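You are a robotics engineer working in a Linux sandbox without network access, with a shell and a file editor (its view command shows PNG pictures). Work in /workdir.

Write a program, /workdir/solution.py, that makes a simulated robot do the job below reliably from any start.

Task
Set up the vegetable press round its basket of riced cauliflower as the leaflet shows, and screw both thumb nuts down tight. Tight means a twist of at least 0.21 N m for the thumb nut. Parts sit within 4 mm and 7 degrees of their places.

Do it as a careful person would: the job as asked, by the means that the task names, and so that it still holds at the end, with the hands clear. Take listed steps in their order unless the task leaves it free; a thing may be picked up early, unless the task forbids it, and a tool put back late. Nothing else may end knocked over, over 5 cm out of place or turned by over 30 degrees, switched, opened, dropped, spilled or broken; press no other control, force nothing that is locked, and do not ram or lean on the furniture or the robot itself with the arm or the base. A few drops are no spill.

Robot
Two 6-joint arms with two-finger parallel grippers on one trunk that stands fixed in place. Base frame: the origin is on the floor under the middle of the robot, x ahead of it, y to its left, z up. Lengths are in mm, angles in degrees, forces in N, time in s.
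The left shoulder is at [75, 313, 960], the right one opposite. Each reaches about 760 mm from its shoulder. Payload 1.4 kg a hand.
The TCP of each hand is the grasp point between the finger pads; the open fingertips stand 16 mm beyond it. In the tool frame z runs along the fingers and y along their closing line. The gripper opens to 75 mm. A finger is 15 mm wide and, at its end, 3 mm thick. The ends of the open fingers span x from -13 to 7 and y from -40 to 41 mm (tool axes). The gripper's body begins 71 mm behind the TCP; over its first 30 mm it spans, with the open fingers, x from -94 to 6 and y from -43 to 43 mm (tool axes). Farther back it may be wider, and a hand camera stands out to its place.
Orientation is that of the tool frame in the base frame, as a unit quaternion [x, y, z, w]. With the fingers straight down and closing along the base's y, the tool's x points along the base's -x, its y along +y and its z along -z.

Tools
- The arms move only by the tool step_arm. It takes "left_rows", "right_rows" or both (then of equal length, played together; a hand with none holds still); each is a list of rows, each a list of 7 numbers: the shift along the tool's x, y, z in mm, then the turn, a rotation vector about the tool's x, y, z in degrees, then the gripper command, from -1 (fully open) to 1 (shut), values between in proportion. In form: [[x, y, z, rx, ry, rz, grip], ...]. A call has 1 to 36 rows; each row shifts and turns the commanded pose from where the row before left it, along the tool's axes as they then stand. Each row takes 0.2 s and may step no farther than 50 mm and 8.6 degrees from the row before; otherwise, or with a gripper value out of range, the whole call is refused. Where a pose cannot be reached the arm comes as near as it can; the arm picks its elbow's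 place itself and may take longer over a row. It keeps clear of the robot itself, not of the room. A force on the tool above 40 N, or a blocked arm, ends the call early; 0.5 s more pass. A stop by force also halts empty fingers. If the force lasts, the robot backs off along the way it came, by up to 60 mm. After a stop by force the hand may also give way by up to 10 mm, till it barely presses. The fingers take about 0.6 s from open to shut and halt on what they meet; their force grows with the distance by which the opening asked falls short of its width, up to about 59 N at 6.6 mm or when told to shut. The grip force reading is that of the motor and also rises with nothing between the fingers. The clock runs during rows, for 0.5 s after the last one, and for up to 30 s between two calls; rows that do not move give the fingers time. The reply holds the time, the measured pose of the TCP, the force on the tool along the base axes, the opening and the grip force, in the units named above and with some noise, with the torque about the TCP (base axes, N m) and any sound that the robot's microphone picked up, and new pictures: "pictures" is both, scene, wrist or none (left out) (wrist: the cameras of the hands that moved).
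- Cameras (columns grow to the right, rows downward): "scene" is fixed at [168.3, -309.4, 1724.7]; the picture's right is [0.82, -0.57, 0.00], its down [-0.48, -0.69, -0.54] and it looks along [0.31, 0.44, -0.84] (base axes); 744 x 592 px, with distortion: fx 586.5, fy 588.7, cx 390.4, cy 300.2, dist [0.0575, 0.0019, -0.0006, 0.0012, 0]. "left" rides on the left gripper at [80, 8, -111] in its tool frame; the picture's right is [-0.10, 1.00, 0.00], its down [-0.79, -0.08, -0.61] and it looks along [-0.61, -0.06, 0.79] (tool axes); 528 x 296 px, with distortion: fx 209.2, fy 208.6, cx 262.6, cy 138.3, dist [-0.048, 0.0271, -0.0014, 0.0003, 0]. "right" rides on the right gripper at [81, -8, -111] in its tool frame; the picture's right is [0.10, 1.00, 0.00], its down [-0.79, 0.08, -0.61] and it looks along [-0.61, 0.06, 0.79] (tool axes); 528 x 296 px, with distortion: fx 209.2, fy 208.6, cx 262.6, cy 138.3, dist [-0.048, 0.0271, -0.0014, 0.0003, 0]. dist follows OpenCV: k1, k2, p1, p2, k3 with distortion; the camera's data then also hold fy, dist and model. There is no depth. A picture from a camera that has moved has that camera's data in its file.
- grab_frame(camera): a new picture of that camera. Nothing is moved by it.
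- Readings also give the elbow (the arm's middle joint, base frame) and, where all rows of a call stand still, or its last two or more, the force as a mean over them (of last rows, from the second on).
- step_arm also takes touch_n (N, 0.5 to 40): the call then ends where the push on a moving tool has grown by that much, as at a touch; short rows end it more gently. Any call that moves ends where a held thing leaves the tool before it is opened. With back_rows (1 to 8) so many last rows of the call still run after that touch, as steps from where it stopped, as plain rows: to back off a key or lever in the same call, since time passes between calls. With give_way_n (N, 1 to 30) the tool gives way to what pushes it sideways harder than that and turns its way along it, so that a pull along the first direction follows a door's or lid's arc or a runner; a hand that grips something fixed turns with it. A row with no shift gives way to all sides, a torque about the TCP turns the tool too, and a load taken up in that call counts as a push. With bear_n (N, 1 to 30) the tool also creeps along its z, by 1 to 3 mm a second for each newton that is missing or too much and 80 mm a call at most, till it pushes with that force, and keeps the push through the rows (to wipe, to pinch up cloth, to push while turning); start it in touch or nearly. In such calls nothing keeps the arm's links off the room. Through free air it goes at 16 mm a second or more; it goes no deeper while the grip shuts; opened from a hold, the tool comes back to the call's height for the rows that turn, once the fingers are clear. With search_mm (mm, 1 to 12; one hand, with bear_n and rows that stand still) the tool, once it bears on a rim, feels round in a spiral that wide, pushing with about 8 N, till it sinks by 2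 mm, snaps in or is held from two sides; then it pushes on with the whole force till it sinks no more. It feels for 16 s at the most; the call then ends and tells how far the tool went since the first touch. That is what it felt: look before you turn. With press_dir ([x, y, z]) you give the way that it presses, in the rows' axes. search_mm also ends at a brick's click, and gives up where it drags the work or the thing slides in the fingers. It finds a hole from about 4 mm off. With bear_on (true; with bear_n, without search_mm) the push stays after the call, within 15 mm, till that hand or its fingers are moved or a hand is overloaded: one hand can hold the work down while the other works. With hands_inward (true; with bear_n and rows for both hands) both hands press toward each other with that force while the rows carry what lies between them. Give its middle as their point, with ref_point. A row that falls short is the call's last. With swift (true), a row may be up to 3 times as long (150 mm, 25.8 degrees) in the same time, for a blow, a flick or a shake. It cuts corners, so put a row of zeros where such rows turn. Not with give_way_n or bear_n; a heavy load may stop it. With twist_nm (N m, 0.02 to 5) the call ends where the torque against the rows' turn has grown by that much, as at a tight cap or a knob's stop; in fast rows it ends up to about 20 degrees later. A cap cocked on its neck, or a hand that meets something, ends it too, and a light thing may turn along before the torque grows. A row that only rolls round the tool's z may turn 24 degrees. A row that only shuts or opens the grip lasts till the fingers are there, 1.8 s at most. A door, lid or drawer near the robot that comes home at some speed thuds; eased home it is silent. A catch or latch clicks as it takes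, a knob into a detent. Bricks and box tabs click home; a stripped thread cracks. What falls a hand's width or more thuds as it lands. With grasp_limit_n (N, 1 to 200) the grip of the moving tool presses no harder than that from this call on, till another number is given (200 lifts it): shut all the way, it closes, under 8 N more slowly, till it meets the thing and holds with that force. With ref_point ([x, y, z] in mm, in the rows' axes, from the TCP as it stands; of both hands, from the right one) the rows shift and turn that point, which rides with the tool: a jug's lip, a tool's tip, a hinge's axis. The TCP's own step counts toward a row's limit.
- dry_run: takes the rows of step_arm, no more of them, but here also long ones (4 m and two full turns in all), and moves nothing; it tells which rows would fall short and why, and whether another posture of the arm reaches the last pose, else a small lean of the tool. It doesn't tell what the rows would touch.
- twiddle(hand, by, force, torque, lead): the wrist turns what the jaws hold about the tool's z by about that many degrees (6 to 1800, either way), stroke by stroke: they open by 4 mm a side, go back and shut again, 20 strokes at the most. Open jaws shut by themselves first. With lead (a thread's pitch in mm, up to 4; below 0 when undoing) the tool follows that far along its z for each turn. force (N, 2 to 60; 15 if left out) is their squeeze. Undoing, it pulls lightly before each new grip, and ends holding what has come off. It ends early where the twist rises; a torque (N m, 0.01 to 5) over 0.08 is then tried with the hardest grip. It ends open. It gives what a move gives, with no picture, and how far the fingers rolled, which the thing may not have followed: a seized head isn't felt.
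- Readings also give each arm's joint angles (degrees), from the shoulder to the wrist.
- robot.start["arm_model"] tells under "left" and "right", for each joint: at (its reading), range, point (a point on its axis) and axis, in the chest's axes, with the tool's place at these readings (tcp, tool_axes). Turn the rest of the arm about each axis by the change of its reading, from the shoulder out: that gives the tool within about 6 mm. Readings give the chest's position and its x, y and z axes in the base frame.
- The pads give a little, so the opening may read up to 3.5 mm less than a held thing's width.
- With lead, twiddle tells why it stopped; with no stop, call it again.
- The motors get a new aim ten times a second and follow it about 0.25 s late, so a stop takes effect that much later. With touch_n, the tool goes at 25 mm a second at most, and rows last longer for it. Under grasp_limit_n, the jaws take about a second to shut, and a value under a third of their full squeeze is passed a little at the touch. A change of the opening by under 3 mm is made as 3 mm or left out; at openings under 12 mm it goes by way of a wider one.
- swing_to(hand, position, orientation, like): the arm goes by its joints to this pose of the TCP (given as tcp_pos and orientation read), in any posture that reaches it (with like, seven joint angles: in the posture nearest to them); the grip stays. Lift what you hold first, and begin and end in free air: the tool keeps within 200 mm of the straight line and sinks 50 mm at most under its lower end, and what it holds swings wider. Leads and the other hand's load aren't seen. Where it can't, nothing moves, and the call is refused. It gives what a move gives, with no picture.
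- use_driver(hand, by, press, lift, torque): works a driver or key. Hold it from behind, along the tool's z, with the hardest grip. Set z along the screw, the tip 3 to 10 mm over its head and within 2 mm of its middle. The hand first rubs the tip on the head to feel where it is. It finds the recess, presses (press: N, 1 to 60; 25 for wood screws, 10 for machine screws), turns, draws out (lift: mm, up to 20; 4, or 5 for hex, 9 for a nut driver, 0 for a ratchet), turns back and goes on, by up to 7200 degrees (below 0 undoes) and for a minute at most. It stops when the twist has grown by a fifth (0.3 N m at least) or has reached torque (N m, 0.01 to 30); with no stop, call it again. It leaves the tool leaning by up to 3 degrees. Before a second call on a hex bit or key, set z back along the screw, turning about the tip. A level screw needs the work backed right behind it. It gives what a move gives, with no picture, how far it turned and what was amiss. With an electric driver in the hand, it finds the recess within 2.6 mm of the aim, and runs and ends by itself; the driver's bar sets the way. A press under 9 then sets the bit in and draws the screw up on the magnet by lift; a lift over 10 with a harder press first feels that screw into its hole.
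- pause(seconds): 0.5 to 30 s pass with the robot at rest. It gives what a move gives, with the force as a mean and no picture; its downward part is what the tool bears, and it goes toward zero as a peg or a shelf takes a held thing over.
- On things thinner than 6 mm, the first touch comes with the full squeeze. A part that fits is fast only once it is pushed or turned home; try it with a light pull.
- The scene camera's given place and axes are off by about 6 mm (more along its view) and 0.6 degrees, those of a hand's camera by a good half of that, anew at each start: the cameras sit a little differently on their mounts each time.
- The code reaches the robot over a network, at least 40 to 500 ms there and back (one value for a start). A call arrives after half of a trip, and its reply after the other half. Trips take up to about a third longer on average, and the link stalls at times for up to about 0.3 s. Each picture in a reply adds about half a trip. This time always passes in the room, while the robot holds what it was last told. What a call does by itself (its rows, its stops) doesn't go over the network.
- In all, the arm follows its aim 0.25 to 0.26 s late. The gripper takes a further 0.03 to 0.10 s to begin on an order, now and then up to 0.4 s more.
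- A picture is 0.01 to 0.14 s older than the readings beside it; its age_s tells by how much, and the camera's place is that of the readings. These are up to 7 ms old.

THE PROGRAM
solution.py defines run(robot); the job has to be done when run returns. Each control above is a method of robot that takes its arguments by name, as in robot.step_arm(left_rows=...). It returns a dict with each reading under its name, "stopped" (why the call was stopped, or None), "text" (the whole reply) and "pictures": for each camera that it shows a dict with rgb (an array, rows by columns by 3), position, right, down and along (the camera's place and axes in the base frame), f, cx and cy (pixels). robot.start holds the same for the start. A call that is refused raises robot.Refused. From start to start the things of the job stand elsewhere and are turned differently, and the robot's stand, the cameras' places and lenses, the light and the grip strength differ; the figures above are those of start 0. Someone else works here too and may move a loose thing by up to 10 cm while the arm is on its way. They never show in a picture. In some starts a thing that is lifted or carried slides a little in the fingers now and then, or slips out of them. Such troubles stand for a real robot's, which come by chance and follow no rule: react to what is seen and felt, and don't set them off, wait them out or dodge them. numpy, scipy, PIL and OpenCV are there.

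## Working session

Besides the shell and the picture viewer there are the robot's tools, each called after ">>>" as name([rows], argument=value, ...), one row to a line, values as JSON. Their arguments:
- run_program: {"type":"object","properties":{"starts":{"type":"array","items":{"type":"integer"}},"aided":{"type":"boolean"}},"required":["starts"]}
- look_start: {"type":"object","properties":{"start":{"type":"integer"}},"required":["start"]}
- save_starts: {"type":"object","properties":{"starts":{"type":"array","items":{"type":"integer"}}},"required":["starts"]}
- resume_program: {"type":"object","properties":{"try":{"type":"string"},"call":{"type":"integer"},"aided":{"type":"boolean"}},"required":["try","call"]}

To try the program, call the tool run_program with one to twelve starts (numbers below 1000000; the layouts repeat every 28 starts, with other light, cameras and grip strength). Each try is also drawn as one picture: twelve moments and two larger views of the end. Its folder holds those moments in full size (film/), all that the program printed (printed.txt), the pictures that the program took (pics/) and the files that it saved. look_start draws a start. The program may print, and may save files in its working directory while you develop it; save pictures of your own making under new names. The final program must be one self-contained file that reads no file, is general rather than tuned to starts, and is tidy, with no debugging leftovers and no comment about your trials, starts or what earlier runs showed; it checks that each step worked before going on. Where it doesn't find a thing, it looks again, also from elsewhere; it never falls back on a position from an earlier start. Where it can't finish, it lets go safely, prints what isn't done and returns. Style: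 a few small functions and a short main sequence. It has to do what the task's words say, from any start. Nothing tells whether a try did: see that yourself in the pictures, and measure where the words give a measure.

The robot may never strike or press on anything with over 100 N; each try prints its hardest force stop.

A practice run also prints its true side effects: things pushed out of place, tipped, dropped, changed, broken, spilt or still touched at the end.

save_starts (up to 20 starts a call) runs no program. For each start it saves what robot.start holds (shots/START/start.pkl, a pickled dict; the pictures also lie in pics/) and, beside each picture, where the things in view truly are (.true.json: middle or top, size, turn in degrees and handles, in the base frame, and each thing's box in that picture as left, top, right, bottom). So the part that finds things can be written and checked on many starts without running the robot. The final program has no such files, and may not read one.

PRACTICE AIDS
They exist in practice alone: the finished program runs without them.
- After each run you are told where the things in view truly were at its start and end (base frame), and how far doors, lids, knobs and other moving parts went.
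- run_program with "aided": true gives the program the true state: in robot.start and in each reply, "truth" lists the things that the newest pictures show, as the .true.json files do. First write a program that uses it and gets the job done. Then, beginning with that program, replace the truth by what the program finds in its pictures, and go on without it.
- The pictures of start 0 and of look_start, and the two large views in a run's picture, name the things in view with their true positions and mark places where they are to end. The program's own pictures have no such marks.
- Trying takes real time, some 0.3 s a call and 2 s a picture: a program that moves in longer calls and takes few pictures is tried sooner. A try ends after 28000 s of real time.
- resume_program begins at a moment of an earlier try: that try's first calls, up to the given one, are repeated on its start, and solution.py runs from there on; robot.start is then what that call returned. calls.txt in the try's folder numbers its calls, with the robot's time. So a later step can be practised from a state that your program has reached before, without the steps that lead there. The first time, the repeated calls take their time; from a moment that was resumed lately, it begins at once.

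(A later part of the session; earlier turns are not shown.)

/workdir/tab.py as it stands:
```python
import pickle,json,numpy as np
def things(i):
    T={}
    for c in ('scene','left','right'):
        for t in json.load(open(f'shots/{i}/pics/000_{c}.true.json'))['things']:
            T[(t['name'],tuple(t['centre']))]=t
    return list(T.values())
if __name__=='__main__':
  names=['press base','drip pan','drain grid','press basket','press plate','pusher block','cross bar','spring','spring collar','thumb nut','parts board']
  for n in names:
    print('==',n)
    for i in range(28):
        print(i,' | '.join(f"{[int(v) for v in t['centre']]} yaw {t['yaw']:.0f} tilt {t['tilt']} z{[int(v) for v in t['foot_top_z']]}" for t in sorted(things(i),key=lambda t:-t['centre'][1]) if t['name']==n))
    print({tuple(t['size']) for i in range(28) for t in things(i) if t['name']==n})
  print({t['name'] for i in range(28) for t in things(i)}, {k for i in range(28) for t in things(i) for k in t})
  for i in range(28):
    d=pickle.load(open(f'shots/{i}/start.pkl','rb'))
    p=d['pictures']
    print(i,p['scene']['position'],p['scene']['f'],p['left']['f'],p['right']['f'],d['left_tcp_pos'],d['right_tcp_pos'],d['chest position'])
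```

View /workdir/v/m6.png

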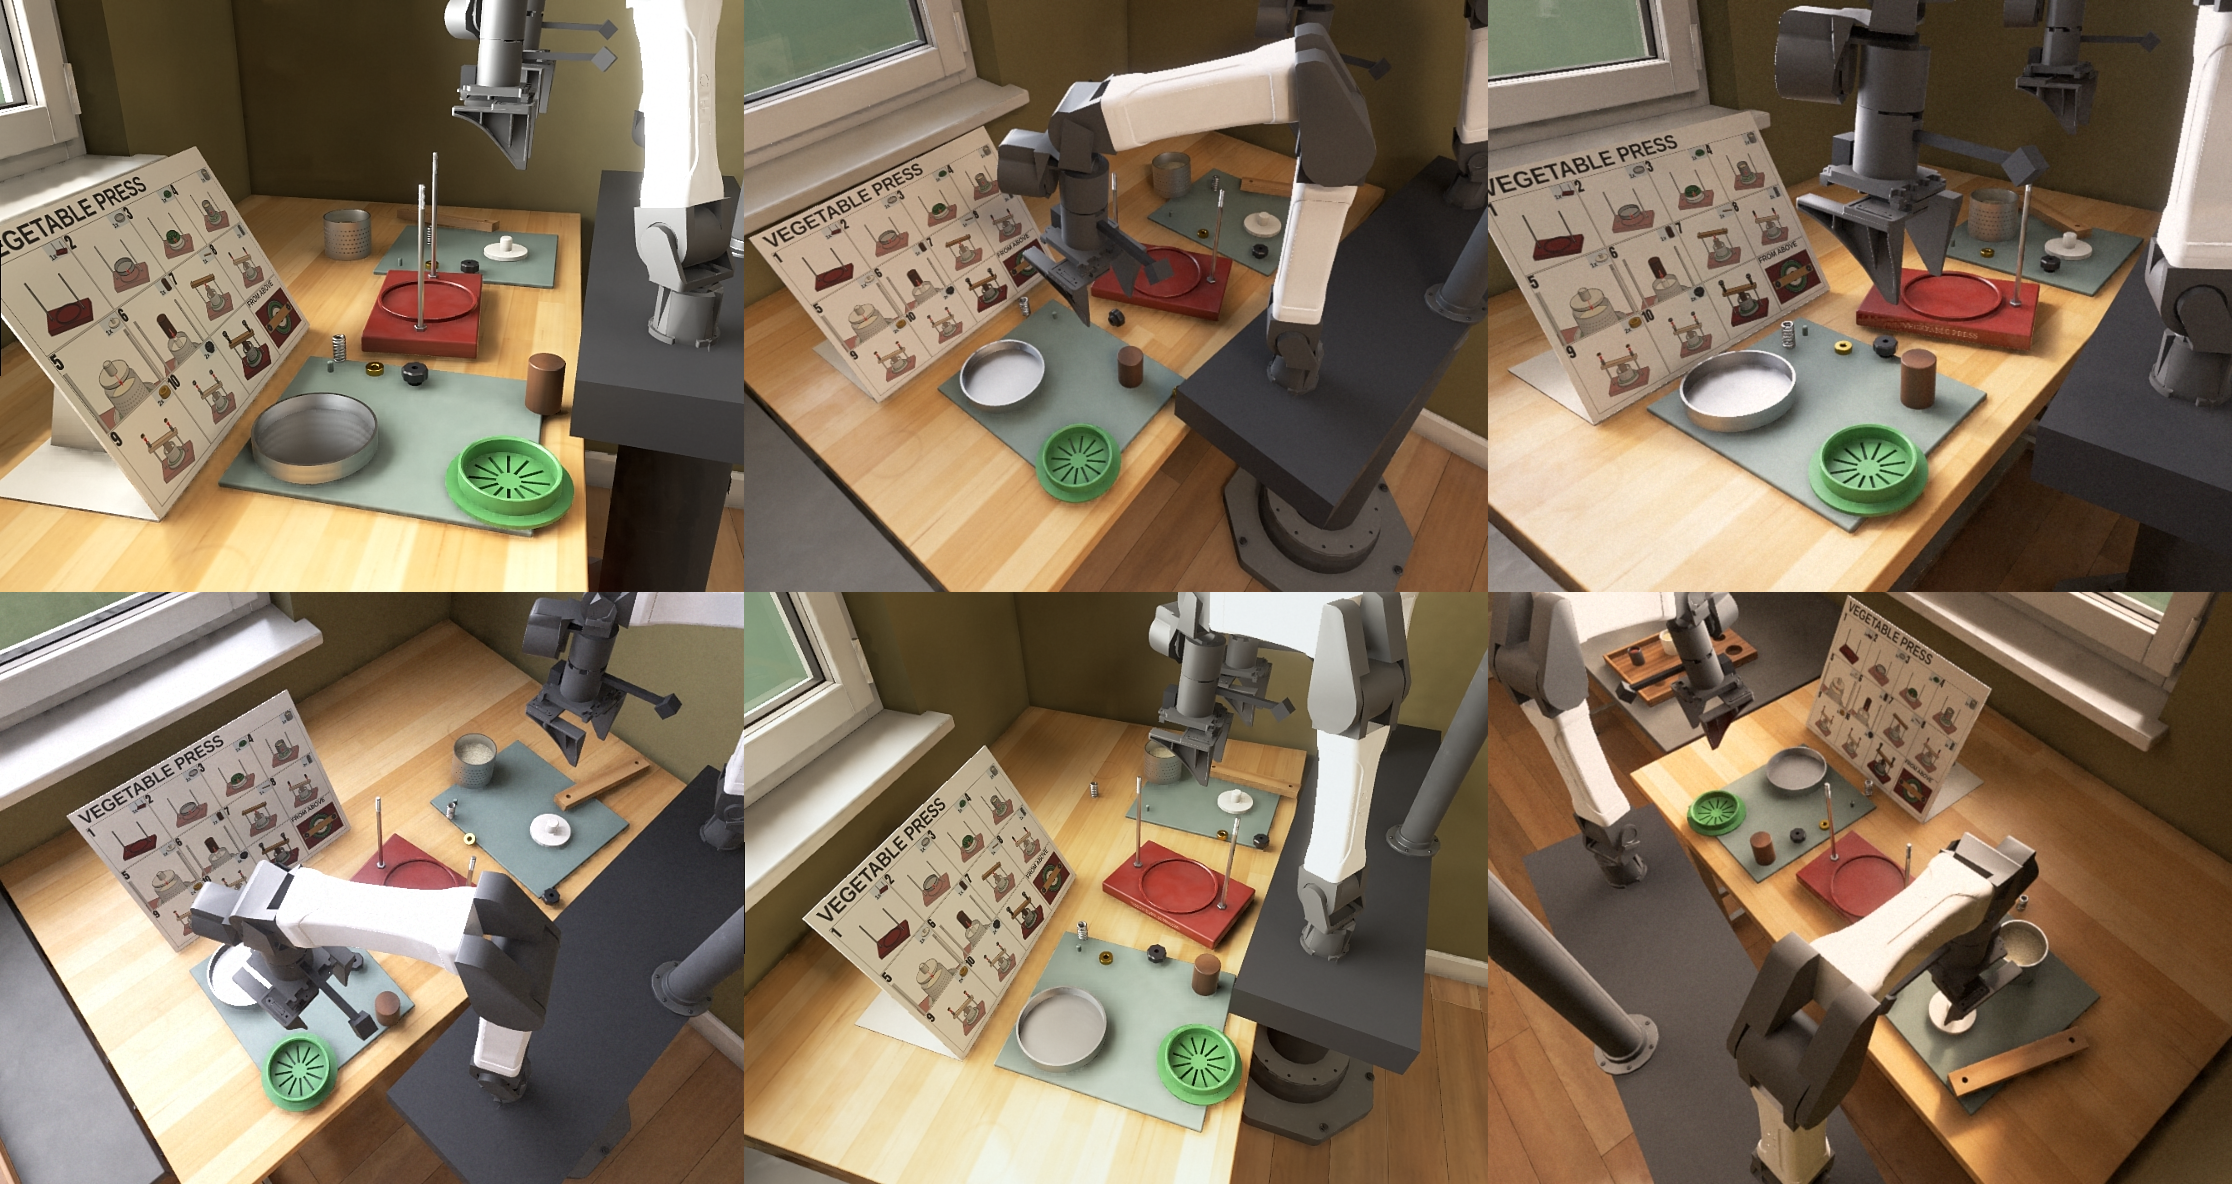

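View /workdir/v/m12.png

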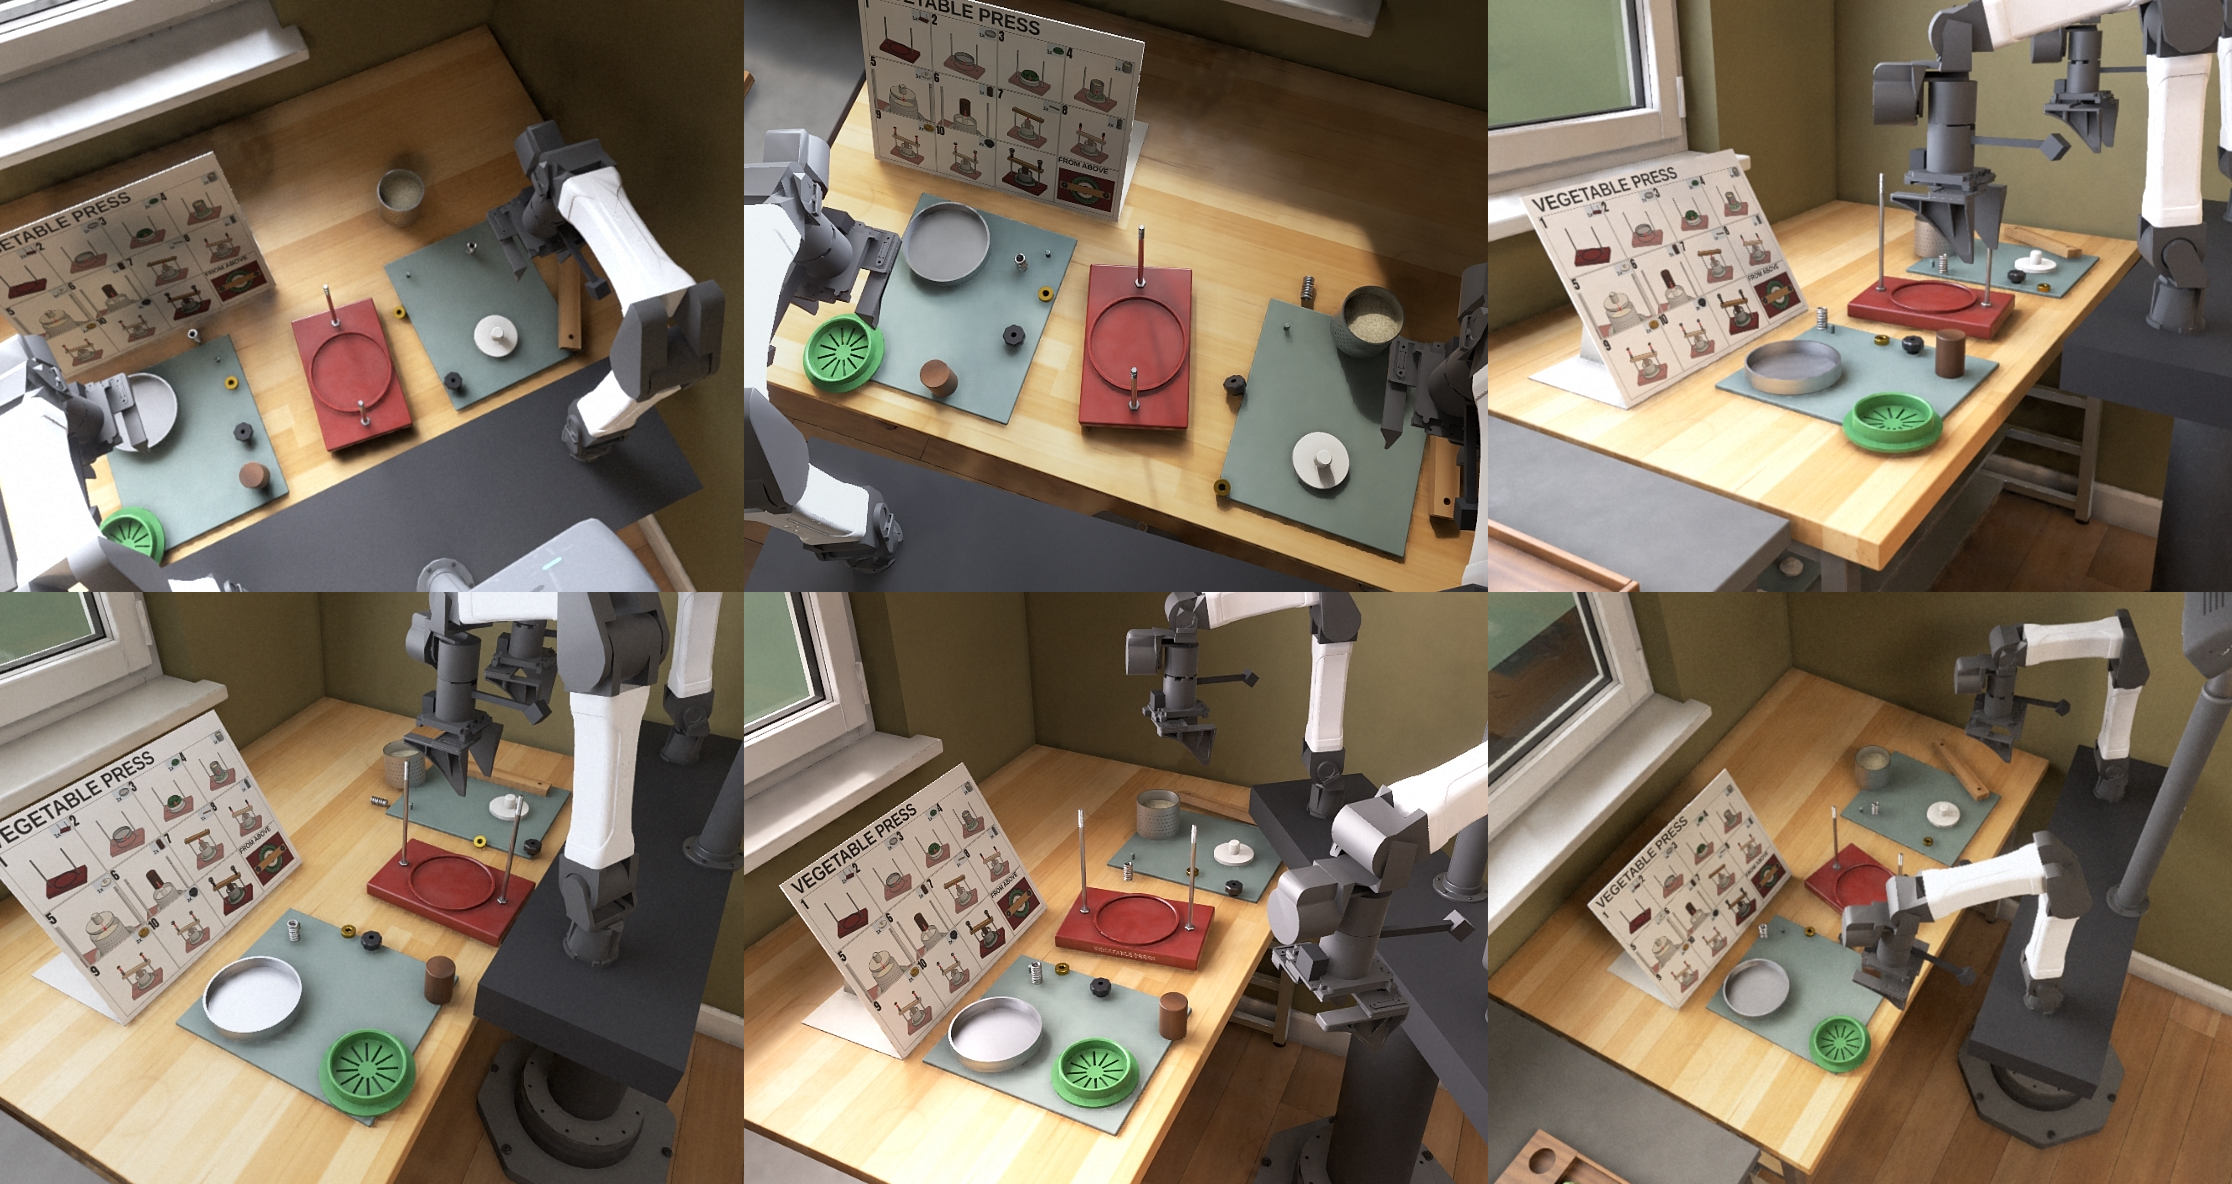

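View /workdir/v/m18.png

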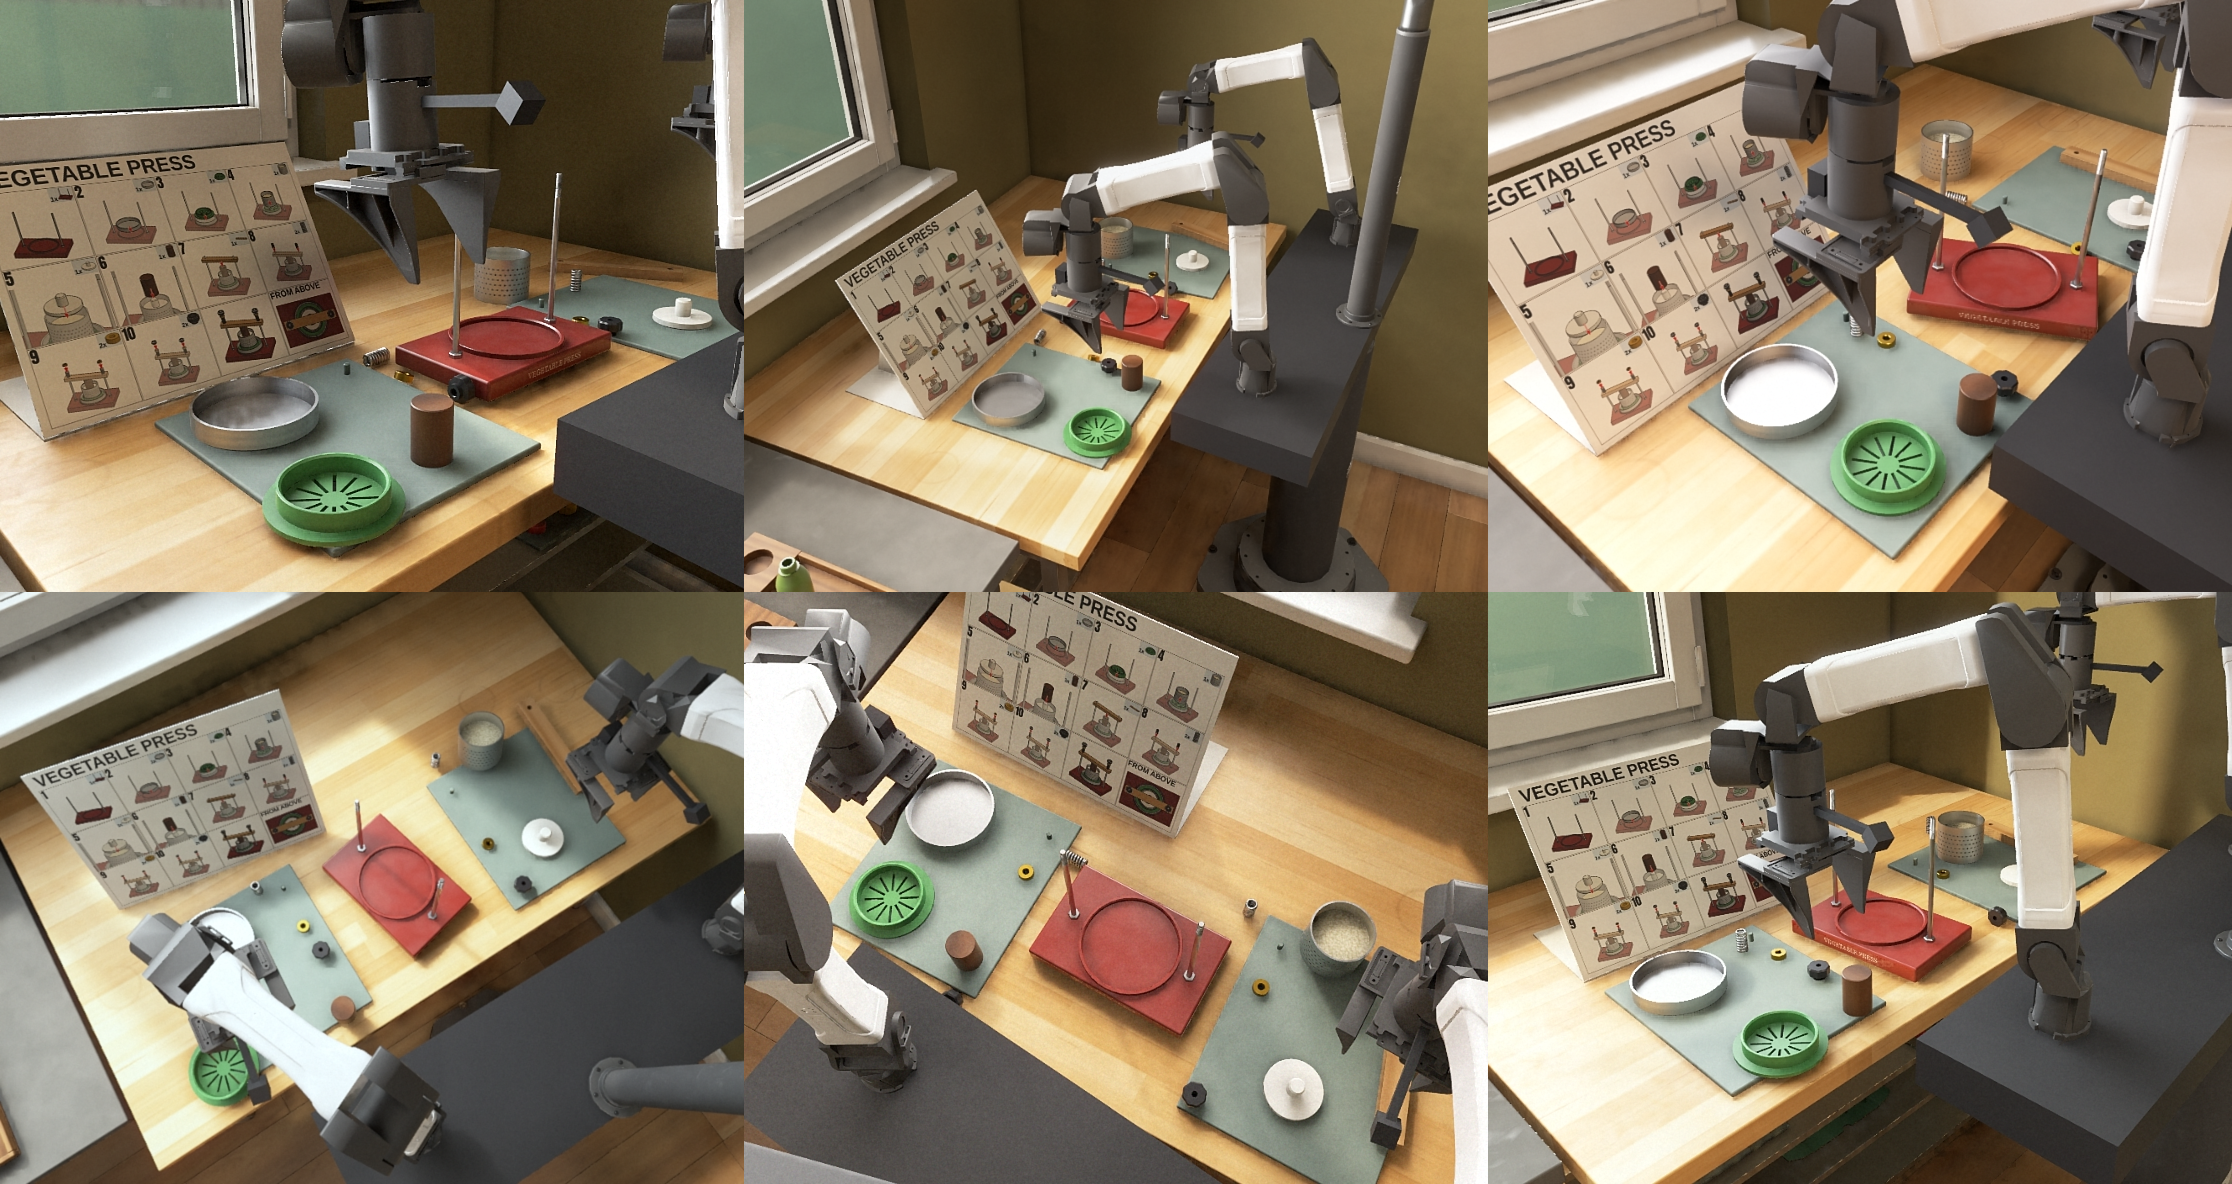

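>>> look_start(start=22)

```text
time: 0.0
left_tcp_pos: [264.0, 459.9, 1005.8]
left_orientation: [-0.002, 1.0, 0.008, 0.0]
left_wrist_force: [0.2, 0.1, 0.2]
left_wrist_torque: [0.01, 0.0, -0.02]
left_width: 74.9
left_gripper_force: 0.0
left_joint angles: [-32.4, 4.7, 0.0, 93.8, 81.0, 90.7, -32.2]
left_elbow: [95.1, 322.1, 1222.9]
right_tcp_pos: [347.7, -189.3, 970.0]
right_orientation: [-0.001, 1.0, -0.004, 0.001]
right_wrist_force: [-0.4, -1.3, -0.5]
right_wrist_torque: [0.0, -0.01, 0.02]
right_width: 74.9
right_gripper_force: 0.0
right_joint angles: [18.7, 17.1, 0.0, 87.2, 75.8, 90.4, 18.6]
right_elbow: [152.1, -268.9, 1212.1]
chest position: [0.2, -0.1, 960.0]
chest axes: [[1.0, -0.0002, 0.0], [0.0002, 1.0, 0.0], [0.0, 0.0, 1.0]]
pictures: runs/003_start22/pics/000_scene.png, runs/003_start22/pics/000_right.png, runs/003_start22/pics/000_left.png
```

View /workdir/runs/003_start22/pics/000_scene.png

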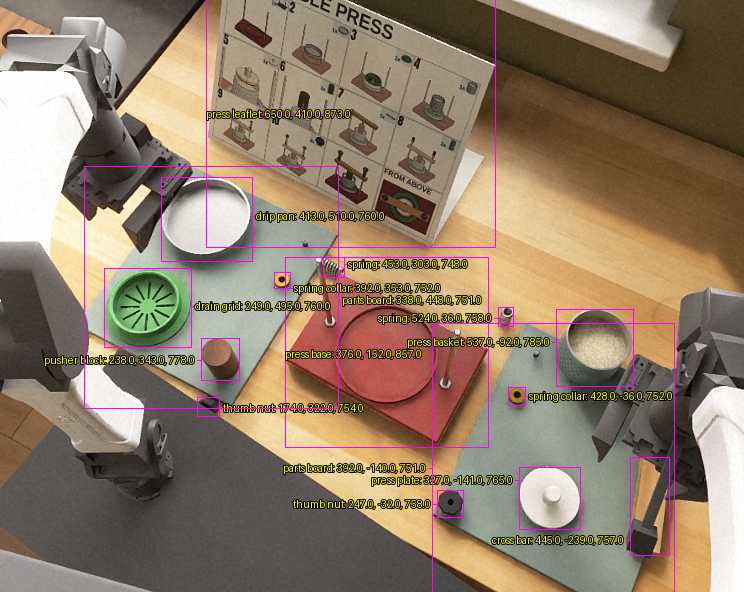

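```bash
cd /workdir; python3 -c "
import pickle,cv2,numpy as np,json
from tab import things
P=[pickle.load(open(f'shots/{i}/start.pkl','rb'))['pictures'] for i in range(28)]
l=[P[i][c]['rgb'][:,:,::-1] for i in (1,8,13,22,24,6) for c in ('left','right')]
cv2.imwrite('v/w.png',np.vstack([np.hstack(l[k:k+4]) for k in (0,4,8)]))
cv2.imwrite('v/leaf18.png',cv2.resize(P[18]['scene']['rgb'][130:450,0:370,::-1],None,fx=4.5,fy=4.5,interpolation=cv2.INTER_CUBIC))
for i in range(28):
  print(i,[t for t in things(i) if t['name']=='press leaflet'], P[i]['left']['cx'],P[i]['left']['cy'],P[i]['left']['dist'],P[i]['right']['cx'])
"
```

```text
0 [] 262.6 138.3 [-0.048   0.0271 -0.0014  0.0003  0.    ] 262.6
1 [{'name': 'press leaflet', 'centre': [620.0, 486.0, 873.0], 'size': [420.0, 193.0, 265.0], 'yaw': -82.0, 'tilt': 0, 'foot_top_z': [740.0, 1005.0], 'box': [408, 145, 569, 298]}] 262.6 138.3 [-0.048   0.0271 -0.0014  0.0003  0.    ] 262.6
2 [{'name': 'press leaflet', 'centre': [699.0, 326.0, 873.0], 'size': [420.0, 193.0, 265.0], 'yaw': -89.0, 'tilt': 0, 'foot_top_z': [740.0, 1005.0], 'box': [384, 178, 571, 310]}] 262.6 138.3 [-0.048   0.0271 -0.0014  0.0003  0.    ] 262.6
3 [] 262.6 138.3 [-0.048   0.0271 -0.0014  0.0003  0.    ] 262.6
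4 [] 262.6 138.3 [-0.048   0.0271 -0.0014  0.0003  0.    ] 262.6
5 [{'name': 'press leaflet', 'centre': [644.0, 305.0, 873.0], 'size': [420.0, 193.0, 265.0], 'yaw': -93.0, 'tilt': 0, 'foot_top_z': [740.0, 1005.0], 'box': [410, 180, 571, 310]}] 262.6 138.3 [-0.048   0.0271 -0.0014  0.0003  0.    ] 262.6
6 [] 262.6 138.3 [-0.048   0.0271 -0.0014  0.0003  0.    ] 262.6
7 [{'name': 'press leaflet', 'centre': [662.0, 520.0, 873.0], 'size': [420.0, 193.0, 265.0], 'yaw': -84.0, 'tilt': 0, 'foot_top_z': [740.0, 1005.0], 'box': [398, 171, 571, 310]}] 262.6 138.3 [-0.048   0.0271 -0.0014  0.0003  0.    ] 262.6
8 [{'name': 'press leaflet', 'centre': [714.0, 332.0, 873.0], 'size': [420.0, 193.0, 265.0], 'yaw': -96.0, 'tilt': 0, 'foot_top_z': [740.0, 1005.0], 'box': [380, 180, 571, 310]}] 262.6 138.3 [-0.048   0.0271 -0.0014  0.0003  0.    ] 262.6
9 [] 262.6 138.3 [-0.048   0.0271 -0.0014  0.0003  0.    ] 262.6
10 [] 262.6 138.3 [-0.048   0.0271 -0.0014  0.0003  0.    ] 262.6
11 [{'name': 'press leaflet', 'centre': [696.0, 396.0, 873.0], 'size': [420.0, 193.0, 265.0], 'yaw': -83.0, 'tilt': 0, 'foot_top_z': [740.0, 1005.0], 'box': [395, 188, 571, 310]}] 262.6 138.3 [-0.048   0.0271 -0.0014  0.0003  0.    ] 262.6
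12 [{'name': 'press leaflet', 'centre': [650.0, 271.0, 873.0], 'size': [420.0, 193.0, 265.0], 'yaw': -89.0, 'tilt': 0, 'foot_top_z': [740.0, 1005.0], 'box': [395, 159, 571, 310]}] 262.6 138.3 [-0.048   0.0271 -0.0014  0.0003  0.    ] 262.6
13 [{'name': 'press leaflet', 'centre': [717.0, 355.0, 873.0], 'size': [420.0, 193.0, 265.0], 'yaw': -90.0, 'tilt': 0, 'foot_top_z': [740.0, 1005.0], 'box': [407, 190, 571, 310]}] 262.6 138.3 [-0.048   0.0271 -0.0014  0.0003  0.    ] 262.6
14 [] 262.6 138.3 [-0.048   0.0271 -0.0014  0.0003  0.    ] 262.6
15 [] 262.6 138.3 [-0.048   0.0271 -0.0014  0.0003  0.    ] 262.6
16 [] 262.6 138.3 [-0.048   0.0271 -0.0014  0.0003  0.    ] 262.6
17 [] 262.6 138.3 [-0.048   0.0271 -0.0014  0.0003  0.    ] 262.6
18 [] 262.6 138.3 [-0.048   0.0271 -0.0014  0.0003  0.    ] 262.6
19 [] 262.6 138.3 [-0.048   0.0271 -0.0014  0.0003  0.    ] 262.6
20 [{'name': 'press leaflet', 'centre': [634.0, 428.0, 873.0], 'size': [420.0, 193.0, 265.0], 'yaw': -89.0, 'tilt': 0, 'foot_top_z': [740.0, 1005.0], 'box': [395, 161, 571, 310]}] 262.6 138.3 [-0.048   0.0271 -0.0014  0.0003  0.    ] 262.6
21 [] 262.6 138.3 [-0.048   0.0271 -0.0014  0.0003  0.    ] 262.6
22 [{'name': 'press leaflet', 'centre': [650.0, 410.0, 873.0], 'size': [420.0, 193.0, 265.0], 'yaw': -86.0, 'tilt': 0, 'foot_top_z': [740.0, 1005.0], 'box': [394, 165, 571, 310]}] 262.6 138.3 [-0.048   0.0271 -0.0014  0.0003  0.    ] 262.6
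23 [] 262.6 138.3 [-0.048   0.0271 -0.0014  0.0003  0.    ] 262.6
24 [] 262.6 138.3 [-0.048   0.0271 -0.0014  0.0003  0.    ] 262.6
25 [] 262.6 138.3 [-0.048   0.0271 -0.0014  0.0003  0.    ] 262.6
26 [] 262.6 138.3 [-0.048   0.0271 -0.0014  0.0003  0.    ] 262.6
27 [{'name': 'press leaflet', 'centre': [672.0, 368.0, 873.0], 'size': [420.0, 193.0, 265.0], 'yaw': -85.0, 'tilt': 0, 'foot_top_z': [740.0, 1005.0], 'box': [384, 177, 571, 310]}] 262.6 138.3 [-0.048   0.0271 -0.0014  0.0003  0.    ] 262.6
```

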